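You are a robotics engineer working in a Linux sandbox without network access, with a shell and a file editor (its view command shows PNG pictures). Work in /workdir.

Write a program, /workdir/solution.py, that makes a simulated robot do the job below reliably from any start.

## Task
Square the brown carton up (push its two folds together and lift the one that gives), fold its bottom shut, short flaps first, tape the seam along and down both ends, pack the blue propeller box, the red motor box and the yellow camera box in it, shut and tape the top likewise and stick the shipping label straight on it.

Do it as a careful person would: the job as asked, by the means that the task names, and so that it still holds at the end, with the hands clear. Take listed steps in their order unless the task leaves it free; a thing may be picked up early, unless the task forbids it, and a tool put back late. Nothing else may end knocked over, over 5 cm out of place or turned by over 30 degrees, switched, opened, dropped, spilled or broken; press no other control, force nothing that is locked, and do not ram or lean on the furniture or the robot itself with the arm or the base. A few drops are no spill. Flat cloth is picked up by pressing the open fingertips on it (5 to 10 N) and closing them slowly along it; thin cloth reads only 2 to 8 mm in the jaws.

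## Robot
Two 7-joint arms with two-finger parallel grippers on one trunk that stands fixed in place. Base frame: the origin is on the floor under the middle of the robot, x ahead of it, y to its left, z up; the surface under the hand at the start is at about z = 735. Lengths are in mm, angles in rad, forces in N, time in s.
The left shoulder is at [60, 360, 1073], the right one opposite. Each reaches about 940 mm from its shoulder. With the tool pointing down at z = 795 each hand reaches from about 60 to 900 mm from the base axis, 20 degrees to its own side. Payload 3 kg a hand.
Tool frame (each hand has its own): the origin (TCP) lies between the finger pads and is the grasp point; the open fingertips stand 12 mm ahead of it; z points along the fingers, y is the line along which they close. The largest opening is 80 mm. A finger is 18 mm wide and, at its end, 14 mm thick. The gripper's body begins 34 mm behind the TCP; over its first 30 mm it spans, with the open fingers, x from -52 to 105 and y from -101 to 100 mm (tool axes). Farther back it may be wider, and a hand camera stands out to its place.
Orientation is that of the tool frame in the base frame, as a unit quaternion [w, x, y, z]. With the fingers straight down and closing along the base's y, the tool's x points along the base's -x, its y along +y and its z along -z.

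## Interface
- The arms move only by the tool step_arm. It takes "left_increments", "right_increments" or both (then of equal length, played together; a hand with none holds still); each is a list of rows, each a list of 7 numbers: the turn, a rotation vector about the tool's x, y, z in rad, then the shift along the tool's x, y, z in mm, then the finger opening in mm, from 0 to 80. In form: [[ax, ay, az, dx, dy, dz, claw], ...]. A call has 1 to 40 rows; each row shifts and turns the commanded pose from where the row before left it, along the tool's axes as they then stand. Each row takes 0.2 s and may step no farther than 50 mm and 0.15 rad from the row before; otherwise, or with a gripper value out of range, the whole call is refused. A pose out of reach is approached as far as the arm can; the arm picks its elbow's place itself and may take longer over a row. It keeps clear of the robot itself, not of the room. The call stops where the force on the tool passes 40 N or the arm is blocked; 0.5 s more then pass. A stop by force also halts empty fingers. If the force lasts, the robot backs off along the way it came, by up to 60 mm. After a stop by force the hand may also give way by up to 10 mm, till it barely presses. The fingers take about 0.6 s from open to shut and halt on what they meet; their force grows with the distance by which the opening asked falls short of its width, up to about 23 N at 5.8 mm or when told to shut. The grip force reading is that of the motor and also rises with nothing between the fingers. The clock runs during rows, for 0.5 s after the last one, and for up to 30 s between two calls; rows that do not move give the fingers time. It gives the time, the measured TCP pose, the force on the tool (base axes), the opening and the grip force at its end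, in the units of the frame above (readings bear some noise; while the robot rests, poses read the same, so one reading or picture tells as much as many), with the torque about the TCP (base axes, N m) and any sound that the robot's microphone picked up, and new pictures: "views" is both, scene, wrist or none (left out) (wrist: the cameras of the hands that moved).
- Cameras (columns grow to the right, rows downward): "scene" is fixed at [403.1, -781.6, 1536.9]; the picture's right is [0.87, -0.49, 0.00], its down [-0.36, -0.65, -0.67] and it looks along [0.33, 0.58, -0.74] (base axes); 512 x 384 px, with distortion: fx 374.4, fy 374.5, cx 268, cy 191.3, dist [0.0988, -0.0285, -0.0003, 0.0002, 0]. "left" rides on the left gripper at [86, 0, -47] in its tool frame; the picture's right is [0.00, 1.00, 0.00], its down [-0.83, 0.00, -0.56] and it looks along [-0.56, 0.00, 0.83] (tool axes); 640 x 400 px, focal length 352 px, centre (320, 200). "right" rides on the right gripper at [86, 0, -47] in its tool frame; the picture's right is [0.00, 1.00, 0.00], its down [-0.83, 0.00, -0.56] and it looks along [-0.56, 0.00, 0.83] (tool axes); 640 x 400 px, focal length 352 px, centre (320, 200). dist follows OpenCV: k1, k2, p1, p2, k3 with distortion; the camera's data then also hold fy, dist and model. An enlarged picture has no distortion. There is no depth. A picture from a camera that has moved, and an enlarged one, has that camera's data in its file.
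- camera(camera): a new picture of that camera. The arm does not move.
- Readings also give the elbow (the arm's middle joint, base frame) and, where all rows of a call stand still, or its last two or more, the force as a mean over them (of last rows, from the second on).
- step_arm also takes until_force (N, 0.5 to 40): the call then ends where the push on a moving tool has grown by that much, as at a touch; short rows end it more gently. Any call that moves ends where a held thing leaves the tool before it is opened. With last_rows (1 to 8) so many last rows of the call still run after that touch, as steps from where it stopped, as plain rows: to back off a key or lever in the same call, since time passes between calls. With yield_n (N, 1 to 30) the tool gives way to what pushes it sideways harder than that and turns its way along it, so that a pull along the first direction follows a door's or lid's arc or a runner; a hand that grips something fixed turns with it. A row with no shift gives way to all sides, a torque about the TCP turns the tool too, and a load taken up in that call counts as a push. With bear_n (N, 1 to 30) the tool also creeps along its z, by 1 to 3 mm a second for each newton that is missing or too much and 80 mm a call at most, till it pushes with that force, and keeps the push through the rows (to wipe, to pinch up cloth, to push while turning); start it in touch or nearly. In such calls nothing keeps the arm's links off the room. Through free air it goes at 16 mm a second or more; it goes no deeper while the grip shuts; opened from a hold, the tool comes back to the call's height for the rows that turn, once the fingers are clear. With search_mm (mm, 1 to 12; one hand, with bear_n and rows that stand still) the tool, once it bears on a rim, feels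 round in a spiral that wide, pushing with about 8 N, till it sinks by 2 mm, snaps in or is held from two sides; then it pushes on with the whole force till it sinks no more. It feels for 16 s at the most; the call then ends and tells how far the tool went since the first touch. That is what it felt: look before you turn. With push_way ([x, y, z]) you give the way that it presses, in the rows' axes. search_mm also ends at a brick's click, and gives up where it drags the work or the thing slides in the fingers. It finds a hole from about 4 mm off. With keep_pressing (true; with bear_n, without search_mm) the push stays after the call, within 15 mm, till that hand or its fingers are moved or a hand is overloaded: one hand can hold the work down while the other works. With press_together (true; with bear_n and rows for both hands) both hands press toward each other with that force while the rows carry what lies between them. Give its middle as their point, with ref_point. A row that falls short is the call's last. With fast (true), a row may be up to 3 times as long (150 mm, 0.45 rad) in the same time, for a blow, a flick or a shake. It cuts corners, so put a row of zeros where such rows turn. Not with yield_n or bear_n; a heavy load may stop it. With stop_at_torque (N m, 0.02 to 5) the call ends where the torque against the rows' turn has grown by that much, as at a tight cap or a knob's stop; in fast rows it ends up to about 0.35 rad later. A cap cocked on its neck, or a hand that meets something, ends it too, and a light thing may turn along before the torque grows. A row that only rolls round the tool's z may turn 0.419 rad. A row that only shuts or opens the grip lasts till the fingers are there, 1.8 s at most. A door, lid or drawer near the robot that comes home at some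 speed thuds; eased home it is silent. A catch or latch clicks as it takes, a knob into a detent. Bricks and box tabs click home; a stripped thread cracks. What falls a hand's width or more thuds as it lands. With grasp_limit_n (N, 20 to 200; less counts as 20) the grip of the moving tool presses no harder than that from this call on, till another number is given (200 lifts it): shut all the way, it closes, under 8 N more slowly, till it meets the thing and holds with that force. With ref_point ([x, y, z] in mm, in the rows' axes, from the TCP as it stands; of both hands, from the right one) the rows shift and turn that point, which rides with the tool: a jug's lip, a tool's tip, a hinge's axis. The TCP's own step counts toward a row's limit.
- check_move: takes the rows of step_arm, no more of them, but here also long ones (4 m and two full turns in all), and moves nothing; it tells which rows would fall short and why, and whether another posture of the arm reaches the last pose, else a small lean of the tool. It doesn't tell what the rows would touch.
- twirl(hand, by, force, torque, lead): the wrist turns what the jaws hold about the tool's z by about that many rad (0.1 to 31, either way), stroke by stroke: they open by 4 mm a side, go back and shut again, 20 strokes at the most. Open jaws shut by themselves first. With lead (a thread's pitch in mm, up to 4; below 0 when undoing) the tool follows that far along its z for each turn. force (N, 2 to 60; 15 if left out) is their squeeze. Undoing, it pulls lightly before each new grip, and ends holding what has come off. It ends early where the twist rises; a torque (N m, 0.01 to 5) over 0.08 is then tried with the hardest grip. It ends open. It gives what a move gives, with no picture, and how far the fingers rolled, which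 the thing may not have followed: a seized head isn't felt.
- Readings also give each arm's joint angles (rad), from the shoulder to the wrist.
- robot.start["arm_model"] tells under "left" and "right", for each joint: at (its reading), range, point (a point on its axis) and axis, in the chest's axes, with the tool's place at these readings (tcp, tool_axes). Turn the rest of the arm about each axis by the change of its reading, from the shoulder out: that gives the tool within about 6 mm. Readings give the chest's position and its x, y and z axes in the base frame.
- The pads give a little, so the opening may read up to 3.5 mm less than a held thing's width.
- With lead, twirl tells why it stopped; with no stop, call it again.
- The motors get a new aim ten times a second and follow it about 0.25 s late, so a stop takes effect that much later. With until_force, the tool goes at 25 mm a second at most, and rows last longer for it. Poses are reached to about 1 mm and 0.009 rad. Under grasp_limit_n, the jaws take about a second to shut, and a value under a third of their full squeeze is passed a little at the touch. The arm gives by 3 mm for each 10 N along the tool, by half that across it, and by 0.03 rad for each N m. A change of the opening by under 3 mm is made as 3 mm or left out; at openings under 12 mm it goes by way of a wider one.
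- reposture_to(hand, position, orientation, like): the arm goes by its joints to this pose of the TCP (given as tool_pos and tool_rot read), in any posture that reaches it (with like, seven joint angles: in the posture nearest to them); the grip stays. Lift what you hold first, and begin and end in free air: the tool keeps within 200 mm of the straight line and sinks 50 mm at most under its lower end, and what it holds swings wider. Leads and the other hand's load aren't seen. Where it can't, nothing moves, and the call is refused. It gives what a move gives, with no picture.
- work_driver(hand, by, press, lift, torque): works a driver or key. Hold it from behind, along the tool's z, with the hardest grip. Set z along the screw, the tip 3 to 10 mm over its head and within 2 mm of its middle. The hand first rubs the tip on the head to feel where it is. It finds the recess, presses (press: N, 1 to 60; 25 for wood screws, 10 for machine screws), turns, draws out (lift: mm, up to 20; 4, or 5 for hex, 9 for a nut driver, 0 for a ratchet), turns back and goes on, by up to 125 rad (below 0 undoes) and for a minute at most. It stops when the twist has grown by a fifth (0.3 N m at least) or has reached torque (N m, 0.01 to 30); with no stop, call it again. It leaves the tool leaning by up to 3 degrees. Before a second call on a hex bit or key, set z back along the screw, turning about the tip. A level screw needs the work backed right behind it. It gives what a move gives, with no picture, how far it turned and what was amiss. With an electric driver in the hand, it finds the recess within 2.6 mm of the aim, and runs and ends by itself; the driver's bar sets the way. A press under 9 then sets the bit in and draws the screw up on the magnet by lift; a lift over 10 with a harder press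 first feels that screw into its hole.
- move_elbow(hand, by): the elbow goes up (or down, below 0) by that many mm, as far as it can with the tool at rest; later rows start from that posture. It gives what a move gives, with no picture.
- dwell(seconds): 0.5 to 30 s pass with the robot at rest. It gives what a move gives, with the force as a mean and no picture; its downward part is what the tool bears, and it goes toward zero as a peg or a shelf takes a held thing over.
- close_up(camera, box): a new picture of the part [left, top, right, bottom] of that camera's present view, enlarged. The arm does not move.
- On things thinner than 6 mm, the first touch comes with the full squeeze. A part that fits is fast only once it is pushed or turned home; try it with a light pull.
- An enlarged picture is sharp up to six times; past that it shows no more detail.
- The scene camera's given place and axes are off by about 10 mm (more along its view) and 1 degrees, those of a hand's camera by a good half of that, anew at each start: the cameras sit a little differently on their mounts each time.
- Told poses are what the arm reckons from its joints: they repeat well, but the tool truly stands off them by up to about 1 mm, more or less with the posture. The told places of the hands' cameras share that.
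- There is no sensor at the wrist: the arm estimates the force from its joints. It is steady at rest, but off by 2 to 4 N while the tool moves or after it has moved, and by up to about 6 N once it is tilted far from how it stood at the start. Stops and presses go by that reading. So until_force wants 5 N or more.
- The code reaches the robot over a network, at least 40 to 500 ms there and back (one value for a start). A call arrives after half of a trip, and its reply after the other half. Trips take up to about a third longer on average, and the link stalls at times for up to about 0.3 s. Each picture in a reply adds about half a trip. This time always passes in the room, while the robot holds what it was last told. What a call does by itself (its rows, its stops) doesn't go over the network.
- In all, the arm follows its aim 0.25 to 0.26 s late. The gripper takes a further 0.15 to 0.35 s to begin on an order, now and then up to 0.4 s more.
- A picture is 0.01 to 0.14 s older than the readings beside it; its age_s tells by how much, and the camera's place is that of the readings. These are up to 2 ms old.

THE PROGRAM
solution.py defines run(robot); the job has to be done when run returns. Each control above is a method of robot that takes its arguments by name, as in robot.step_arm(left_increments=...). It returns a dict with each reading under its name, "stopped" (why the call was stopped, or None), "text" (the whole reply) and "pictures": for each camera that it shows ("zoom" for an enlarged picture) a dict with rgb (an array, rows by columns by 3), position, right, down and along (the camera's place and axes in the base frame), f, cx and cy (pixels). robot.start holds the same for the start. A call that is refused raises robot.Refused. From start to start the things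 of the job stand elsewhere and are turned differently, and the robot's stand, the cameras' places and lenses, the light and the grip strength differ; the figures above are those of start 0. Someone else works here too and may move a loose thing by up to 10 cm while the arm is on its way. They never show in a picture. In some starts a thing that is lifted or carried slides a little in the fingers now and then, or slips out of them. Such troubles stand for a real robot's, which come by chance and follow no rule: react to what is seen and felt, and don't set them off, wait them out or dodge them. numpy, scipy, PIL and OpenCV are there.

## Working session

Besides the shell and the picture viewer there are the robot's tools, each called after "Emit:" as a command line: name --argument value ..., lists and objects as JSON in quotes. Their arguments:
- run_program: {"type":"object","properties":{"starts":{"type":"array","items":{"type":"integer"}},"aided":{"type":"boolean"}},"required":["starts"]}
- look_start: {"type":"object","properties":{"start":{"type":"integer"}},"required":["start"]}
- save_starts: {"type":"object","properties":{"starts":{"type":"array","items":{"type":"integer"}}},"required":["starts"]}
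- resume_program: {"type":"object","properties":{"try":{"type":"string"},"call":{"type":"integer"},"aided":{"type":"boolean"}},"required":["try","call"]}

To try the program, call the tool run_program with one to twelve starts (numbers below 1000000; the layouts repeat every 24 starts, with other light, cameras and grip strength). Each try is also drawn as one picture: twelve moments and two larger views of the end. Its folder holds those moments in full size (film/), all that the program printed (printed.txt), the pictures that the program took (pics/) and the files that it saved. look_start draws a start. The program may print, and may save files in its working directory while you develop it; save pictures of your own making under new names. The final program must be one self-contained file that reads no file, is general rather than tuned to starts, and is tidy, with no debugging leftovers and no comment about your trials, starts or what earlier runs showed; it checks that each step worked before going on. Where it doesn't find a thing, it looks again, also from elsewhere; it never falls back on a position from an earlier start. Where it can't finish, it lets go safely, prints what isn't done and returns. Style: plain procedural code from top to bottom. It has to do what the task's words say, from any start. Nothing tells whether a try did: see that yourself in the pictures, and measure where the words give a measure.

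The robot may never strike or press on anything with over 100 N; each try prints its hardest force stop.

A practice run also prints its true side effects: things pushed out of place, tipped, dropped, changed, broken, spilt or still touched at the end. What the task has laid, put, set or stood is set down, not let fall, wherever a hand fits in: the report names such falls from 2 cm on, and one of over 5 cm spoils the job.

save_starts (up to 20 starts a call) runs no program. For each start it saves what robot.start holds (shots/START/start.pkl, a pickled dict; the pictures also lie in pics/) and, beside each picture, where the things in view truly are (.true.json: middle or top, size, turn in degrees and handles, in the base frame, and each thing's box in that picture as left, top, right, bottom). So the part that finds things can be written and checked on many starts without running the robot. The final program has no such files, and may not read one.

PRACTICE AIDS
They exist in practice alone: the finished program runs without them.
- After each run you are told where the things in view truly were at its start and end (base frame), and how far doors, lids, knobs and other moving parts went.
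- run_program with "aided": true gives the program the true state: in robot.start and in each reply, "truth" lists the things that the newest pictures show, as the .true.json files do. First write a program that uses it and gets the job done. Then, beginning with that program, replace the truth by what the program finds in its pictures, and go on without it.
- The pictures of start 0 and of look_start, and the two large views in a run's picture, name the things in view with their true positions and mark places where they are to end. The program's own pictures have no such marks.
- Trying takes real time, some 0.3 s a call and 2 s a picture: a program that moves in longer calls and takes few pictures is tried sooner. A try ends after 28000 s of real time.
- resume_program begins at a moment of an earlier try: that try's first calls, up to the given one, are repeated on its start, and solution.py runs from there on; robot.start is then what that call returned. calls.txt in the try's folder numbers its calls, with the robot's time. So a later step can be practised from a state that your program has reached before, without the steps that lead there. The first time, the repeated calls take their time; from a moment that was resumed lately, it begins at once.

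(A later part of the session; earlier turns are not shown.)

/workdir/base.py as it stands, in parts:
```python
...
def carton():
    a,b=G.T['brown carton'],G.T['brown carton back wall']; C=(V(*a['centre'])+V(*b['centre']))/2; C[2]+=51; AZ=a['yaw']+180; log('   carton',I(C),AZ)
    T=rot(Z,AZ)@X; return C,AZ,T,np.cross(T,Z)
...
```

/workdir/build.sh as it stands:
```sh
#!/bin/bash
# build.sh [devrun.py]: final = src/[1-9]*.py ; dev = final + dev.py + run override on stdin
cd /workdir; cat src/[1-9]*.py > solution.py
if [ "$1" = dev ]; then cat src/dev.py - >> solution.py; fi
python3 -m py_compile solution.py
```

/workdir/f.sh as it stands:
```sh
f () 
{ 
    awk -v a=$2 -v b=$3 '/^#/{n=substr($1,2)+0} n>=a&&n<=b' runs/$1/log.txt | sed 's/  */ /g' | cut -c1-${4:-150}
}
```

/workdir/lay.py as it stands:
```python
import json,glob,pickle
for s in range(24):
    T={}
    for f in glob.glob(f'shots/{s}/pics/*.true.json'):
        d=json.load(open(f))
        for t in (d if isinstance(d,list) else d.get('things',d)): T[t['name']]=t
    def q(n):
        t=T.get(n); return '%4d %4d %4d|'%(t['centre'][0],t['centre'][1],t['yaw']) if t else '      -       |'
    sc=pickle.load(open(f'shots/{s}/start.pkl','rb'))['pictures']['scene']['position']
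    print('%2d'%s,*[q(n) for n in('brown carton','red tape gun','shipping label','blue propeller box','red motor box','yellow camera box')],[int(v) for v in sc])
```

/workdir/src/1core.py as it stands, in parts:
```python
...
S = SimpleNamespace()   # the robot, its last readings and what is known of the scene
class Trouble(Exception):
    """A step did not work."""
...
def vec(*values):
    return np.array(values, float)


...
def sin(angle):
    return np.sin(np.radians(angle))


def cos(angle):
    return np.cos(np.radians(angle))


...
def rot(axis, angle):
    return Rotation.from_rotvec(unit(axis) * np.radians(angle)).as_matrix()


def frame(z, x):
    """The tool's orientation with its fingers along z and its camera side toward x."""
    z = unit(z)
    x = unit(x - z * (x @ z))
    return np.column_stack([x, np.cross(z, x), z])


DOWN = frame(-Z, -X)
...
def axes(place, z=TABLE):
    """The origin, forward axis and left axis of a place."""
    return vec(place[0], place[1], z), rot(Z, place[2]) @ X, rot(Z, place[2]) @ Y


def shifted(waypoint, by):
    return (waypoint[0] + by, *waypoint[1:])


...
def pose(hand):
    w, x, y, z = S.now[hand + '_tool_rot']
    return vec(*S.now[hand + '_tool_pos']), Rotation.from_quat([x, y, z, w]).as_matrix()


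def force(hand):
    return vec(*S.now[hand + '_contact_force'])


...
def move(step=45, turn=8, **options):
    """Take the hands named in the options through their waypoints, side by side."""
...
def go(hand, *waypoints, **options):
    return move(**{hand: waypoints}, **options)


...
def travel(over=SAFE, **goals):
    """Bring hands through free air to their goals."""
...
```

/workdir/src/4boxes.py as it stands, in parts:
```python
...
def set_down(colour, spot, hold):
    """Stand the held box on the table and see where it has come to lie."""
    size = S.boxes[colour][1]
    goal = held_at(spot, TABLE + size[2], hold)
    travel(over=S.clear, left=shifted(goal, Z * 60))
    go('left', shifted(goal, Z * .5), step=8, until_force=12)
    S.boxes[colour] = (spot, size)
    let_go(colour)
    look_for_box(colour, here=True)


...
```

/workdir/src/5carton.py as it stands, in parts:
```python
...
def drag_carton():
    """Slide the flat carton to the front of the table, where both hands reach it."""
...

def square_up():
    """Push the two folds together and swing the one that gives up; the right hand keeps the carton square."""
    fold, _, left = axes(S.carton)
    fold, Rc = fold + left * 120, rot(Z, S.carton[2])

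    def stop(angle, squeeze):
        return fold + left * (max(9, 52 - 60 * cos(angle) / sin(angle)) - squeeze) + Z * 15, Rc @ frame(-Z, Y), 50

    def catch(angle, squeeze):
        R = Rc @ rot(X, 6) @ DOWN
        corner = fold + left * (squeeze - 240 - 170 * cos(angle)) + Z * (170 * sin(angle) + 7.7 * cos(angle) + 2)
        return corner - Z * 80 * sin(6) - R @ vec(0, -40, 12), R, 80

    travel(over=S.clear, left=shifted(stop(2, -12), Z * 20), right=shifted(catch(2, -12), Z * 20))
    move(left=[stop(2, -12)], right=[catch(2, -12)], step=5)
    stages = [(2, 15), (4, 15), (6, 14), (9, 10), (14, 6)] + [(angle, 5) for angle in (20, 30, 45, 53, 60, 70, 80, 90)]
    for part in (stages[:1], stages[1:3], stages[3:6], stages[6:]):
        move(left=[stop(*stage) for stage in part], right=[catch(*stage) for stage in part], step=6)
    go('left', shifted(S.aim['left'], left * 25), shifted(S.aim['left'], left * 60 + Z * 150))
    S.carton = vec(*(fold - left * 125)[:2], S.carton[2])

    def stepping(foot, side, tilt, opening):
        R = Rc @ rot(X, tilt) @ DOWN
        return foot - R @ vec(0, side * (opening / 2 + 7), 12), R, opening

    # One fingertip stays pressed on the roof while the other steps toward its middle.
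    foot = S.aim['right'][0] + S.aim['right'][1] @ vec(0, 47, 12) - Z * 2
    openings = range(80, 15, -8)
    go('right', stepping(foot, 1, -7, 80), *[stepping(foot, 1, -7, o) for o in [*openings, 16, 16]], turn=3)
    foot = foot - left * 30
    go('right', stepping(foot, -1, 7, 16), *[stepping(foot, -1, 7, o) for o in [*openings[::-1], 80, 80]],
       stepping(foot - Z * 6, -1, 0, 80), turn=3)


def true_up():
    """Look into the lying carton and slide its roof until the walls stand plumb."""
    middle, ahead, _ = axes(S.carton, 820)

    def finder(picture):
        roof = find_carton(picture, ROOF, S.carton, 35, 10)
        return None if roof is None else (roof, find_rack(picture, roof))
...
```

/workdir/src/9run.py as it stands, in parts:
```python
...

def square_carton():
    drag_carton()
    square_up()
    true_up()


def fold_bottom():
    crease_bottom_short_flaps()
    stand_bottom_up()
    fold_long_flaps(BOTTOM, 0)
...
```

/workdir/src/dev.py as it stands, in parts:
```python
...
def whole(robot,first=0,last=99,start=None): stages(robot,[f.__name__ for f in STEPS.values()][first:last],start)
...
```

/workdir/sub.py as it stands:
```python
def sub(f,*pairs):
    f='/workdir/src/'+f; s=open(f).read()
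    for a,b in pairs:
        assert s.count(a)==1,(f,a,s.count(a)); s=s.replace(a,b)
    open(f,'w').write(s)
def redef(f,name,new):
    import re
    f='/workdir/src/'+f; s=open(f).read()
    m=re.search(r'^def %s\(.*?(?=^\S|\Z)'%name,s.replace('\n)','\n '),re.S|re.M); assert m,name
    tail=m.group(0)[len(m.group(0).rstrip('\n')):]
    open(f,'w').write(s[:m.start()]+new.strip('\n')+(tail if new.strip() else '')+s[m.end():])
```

```bash
cd /workdir; . f.sh; tail -25 runs/084_start15/log.txt | sed 's/  */ /g' | cut -c1-200; echo; f 084_start7 375 412 170
```

```text
#36 l(615,150,797) e(0,0,0) F(-1,0,0) g59 
#37 l(615,150,857) e(0,0,-1) F(-1,0,0) g59 
 T
 carton est [ 755.5 -221.1 -0.1] q0.98 true front ([755.0, -220.0, 737.0], -90.0) back [755.0, -390.0, 747.0]
== clear_the_table call 39 t=72
edge 560 end 348.0 blue (729,207,56) [ 1. 0.3 -0.6] red (615,150,90) [ 1.1 -0. -0.3] yellow (630,270,-90) [ 1.4 -0.2 0.5] label [ 1.8 -1.4 -0.2] gun (770,-639,5) [ 1.4 -0.7 0.1]
#40 l(420,301,1089) e(0,1,-1) F(-1,0,-1) g80 
#41 l(420,300,1090) e(0,0,0) F(-1,0,-1) g80 
#42 r(630,-306,1063) e(-1,1,1) F(0,0,0) g80 
#44 r(756,-325,776) e(0,0,1) F(0,-1,0) g80 
#45 r(756,-325,760) e(0,0,6) F(-2,-2,10) g80 
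#46 r(642,-237,760) e(2,-1,6) F(2,-3,8) g80 
#47 r(639,-236,790) e(-1,0,0) F(-1,-2,0) g80 
#48 r(520,-220,1063) e(0,0,1) F(0,-2,0) g80 
#50 l(645,6,770) e(1,0,0) F(-1,0,1) g50 r(641,-398,780) e(-1,0,1) F(0,-1,2) g80 
#51 r(642,-399,778) e(0,0,0) F(0,-1,0) g80 
#52 l(645,7,749) e(0,1,-1) F(-2,0,0) g50 r(643,-398,758) e(0,0,-1) F(0,-1,1) g80 
#53 l(647,-7,749) e(3,14,-1) F(-4,28,7) g50 r(643,-386,758) e(1,-14,0) F(-1,-28,0) g80 
#54 l(647,-7,749) e(3,13,-1) F(-4,28,6) g50 r(643,-385,770) e(0,-13,0) F(1,-25,2) g80 
#55 l(646,-5,749) e(1,6,-1) F(-1,11,2) g50 r(642,-376,809) e(0,-5,-1) F(1,-12,0) g80 
#56 l(646,-3,750) e(2,-35,0) F(-2,2,1) g50 r(644,-320,889) e(1,-108,-26) F(0,-4,-1) g80 stopped in row 19 (left hand): the force on the tool passed its limit at 40 N (the reading 
FAIL Trouble('a move was stopped: stopped in row 19 (left hand): the force on the tool passed its limit at 40 N (the readings are from after the stop); the commanded pose is now the measured one') [('
 q [ 0.48 0.9 0.08 1.58 -0.08 0.66 -0.98] [ 0.46 0.4 -0.42 2.08 0.37 0.72 -0.2 ]
 snap s01
 T lW=52

#376 r(520,-520,1091) e(0,0,1) F(0,-3,0) g80 
#377 l(685,94,1021) e(0,0,-1) F(0,1,-2) g40 
#378 l(675,113,1016) e(-10,19,-6) F(2,2,0) g40 
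#379 l(739,105,826) e(0,0,0) F(1,1,-1) g40 
#380 l(774,100,826) e(0,1,0) F(1,4,-4) g40 
#381 l(774,100,826) e(0,1,0) F(0,0,-2) g5 
#382 l(736,105,930) e(1,0,0) F(1,0,-4) g5 
#383 l(736,105,1020) e(0,0,0) F(0,1,-3) g5 
#384 l(610,-98,1020) e(-126,-203,0) F(0,3,-4) g5 
#385 r(715,-187,875) e(0,0,0) F(2,-1,0) g0 
#386 r(715,-188,854) e(1,0,7) F(-2,0,14) g0 
#387 l(608,-98,930) e(-1,0,0) F(0,-1,-1) g5 
#388 l(583,-107,867) e(-1,0,0) F(2,2,-1) g5 
#389 l(582,-107,868) e(-1,0,0) F(2,2,-2) g24 
#390 l(543,-120,868) e(-1,0,1) F(1,2,-4) g24 
#391 l(636,-89,901) e(-2,0,1) F(0,0,-4) g43 
#392 l(636,-88,865) e(-2,0,1) F(2,1,0) g44 
#393 l(636,-88,864) e(-2,1,0) F(0,0,-4) g43 
#394 l(609,-98,865) e(-2,0,1) F(1,1,-2) g43 
#395 l(611,-97,863) e(0,0,-1) F(6,-1,-4) g43 
#396 l(610,-97,971) e(-1,1,1) F(1,0,-4) g43 r(734,-245,914) e(0,-1,0) F(2,-1,0) g0 heard: thud
#397 l(418,299,1090) e(-2,-1,0) F(0,1,-3) g80 r(695,-311,1083) e(0,0,1) F(1,-2,-1) g80 
#398 l(420,301,1090) e(0,1,0) F(1,0,-3) g80 
 look q0.75 n1 (696,-115,19) err (-1,-1,1)
#401 l(684,93,1023) e(0,0,0) F(2,2,-4) g80 
#403 l(709,171,1024) e(0,0,1) F(1,-1,-3) g80 
#405 l(774,220,1024) e(0,-1,1) F(1,0,-2) g80 
#406 l(774,221,1023) e(0,1,1) F(1,1,-4) g80 
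#408 l(615,94,1093) e(0,0,0) F(1,-1,-3) g80 
#410 l(653,211,1093) e(0,0,0) F(0,0,-4) g80 
#412 l(750,286,1093) e(0,1,0) F(2,1,-3) g80 
FAIL Trouble('the label was not found') [('stick_label', 1464), ('look_for_label', 1394), ('seek', 627)]
 q [-0.57 0.49 0.77 1.53 -0.12 1.12 -1.05] [ 0.23 0.33 -0.26 1.6 0.33 1.33 -2.02]
 snap s01
 T (727,-196,787,-162,90) btF=90 ftF=90 ltF=92 lW=88 rtF=93
```

```bash
cd /workdir; python3 - <<'E'
from sub import *
sub('4boxes.py',("    travel(over=S.clear, left=shifted(goal, Z * 60))\n    go('left', shifted(goal, Z * .5), step=8, until_force=12)",
 "    travel(over=S.clear if S.erect else 865, left=shifted(goal, Z * 40))\n    go('left', shifted(goal, Z * .5), step=8, until_force=12)"))
redef('5carton.py','square_up','''
def square_up():
    """Push the two folds together and swing the one that gives up; False if the folds were not caught."""
    fold, _, left = axes(S.carton)
    fold, Rc = fold + left * 120, rot(Z, S.carton[2])

    def stop(angle, squeeze):
        return fold + left * (max(9, 52 - 52 * cos(angle) / sin(angle)) - squeeze) + Z * 15.7, Rc @ frame(-Z, Y), 50

    def catch(angle, squeeze):
        R = Rc @ rot(X, 6) @ DOWN
        corner = fold + left * (squeeze - 240 - 170 * cos(angle)) + Z * (170 * sin(angle) + 7.7 * cos(angle) + 2)
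        return corner - Z * 80 * sin(6) - R @ vec(0, -40, 12), R, 80

    def through(*stages, **options):
        return move(left=[stop(*stage) for stage in stages], right=[catch(*stage) for stage in stages], **options)

    travel(over=S.clear, left=shifted(stop(2, -12), Z * 20), right=shifted(catch(2, -12), Z * 20))
    if through((2, -12), step=5, until_force=12):
        return False
    through((2, 15), step=6)
    if (force('left') - force('right')) @ left < 20:
        through((2, -12))
        return False
    through((4, 15), (6, 14), step=6)
    through((9, 10), (14, 6), (20, 5), step=6)
    for attempt in range(3):
        with suppress(Blocked):
            ahead = [angle for angle in (30, 45, 53, 60, 70, 80) if catch(angle, 5)[0][2] > pose('right')[0][2]]
            through(*[(angle, 5 - 2 * attempt) for angle in ahead], (90, 5), step=6)
            break
    else:
        raise Trouble('the carton would not open')
    go('left', shifted(S.aim['left'], left * 25), shifted(S.aim['left'], left * 60 + Z * 150))
    S.carton = vec(*(fold - left * 125)[:2], S.carton[2])
    return True


def step_onto_roof():
    """Walk the right hand's fingertips from the carton's edge onto its roof; one of them always stays pressed on."""
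    left = axes(S.carton)[2]

    def stepping(foot, side, tilt, opening):
        R = rot(Z, S.carton[2]) @ rot(X, tilt) @ DOWN
        return foot - R @ vec(0, side * (opening / 2 + 7), 12), R, opening

    foot = S.aim['right'][0] + S.aim['right'][1] @ vec(0, 47, 12) - Z * 2
    openings = range(80, 15, -8)
    go('right', stepping(foot, 1, -7, 80), *[stepping(foot, 1, -7, o) for o in [*openings, 16, 16]], turn=3)
    foot = foot - left * 30
    go('right', stepping(foot, -1, 7, 16), *[stepping(foot, -1, 7, o) for o in [*openings[::-1], 80, 80]],
       stepping(foot - Z * 6, -1, 0, 80), turn=3)
''')
redef('9run.py','square_carton','''
def square_carton():
    for attempt in range(3):
        drag_carton()
        if square_up():
            step_onto_roof()
            return true_up()
    raise Trouble('the folds of the flat carton could not be caught')
''')
E
sed -n '/^def square_up/,/^def true_up/p' src/5carton.py | head -5
./build.sh dev <<'E'
def run(robot): whole(robot)
E
python3 lay.py 2>/dev/null | head -30
```

```text
def square_up():
    """Push the two folds together and swing the one that gives up; False if the folds were not caught."""
    fold, _, left = axes(S.carton)
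    fold, Rc = fold + left * 120, rot(Z, S.carton[2])

 0  684 -241  -96|       -       |  878    0 -126|  612  -20 -173|  739  -19 -115|  750  112 -165| [403, -781, 1536]
 1  757 -221  -87|       -       |  793  194 -119|  660  210  -57|  752   32  -54|  621   -5  -22| [355, -838, 1898]
 2  644  -67 -102|       -       |  827  158  -86|  605  216 -162|  745  240   98|  720  127 -100| [215, -747, 1843]
 3  714 -214  -76|       -       |  905   75  -80|  715  295  -14|  731   94  -92|  832  205  123| [-183, -1063, 1963]
 4  668  -87  -97|       -       |  889  118  -64|  633  307   -3|  739  189   23|  583  119   40| [527, 591, 1567]
 5  770 -228  -95|       -       |  846   39 -103|  734    2  -73|  630  151 -101|  588   17   58| [503, -774, 1529]
 6  662 -179  -77|  703 -563    7|  797   54  -66|  734  244   18|  624  128   19|  570   34   71| [318, -1049, 1628]
 7  761 -243  -94|       -       |  820   94  -98|  628   91   17|  591  -53  -67|  647  246  -56| [106, -685, 1928]
 8  705  -70  -90|  719 -488    5|  805  185  -90|  747  333   92|  651  280 -178|  554  326  -17| [428, 784, 1394]
 9  673 -100  -67|       -       |  831   68 -101|  635  159 -178|  725   86 -168|  760  256 -148| [184, 449, 1909]
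10  644 -124  -97|  738 -514    6|  790   82  -96|  600  280  -41|  602   73  123|  514   61 -106| [103, 897, 1503]
11  768 -254 -116|       -       |  875  -15 -113|  788  166  133|  738  -37   -7|  629  122   58| [466, -649, 1624]
12       -       |  659 -662   -2|  809  -38  -74|  628  103   33|  564    0    4|  672  -52 -147| [-17, -647, 1494]
13  655 -108  -82|       -       |  839  268 -115|  729  350   99|  688  127 -167|  629  311  160| [486, 757, 1906]
14  670 -109  -82|  816 -506    9|  869  242  -99|  717  350  -14|  773  227 -104|  685   93   79| [448, 856, 1673]
15  755 -220  -90|       -       |  855   35  -90|  728  207   57|  734  -30   20|  643  -22 -180| [537, 402, 1654]
16  706 -152  -94|       -       |  834  176  -93|  648  326  -60|  661  101  -20|  586   23  173| [242, -667, 1405]
17  748 -165  -95|       -       |  857   89  -90|  729  311  167|  659  141  101|  725   28   15| [382, -1179, 2078]
18  624 -235  -91|       -       |  836   65  -76|  755  -64    5|  724  120   85|  632   44   -6| [-82, -863, 1565]
19  684 -137 -121|       -       |  752  120  -97|  490   69   89|  598  295 -165|  572  103 -160| [339, -770, 1362]
20  589 -142  -81|       -       |  814   70 -107|  582  205  156|  574   67   17|  587  319   66| [338, -625, 1592]
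21  655 -220  -90|       -       |  755   35  -90|  566  212 -164|  514   53  -21|  568  -56  165| [214, -693, 1531]
22  705 -220  -90|       -       |  805   35  -90|  623  155  154|  572  -21   67|  694  -42  152| [489, -652, 1650]
23  618 -203  -72|       -       |  824   45  -87|  586  126 -121|  646  248 -165|  632  -15 -123| [550, -737, 1584]
```

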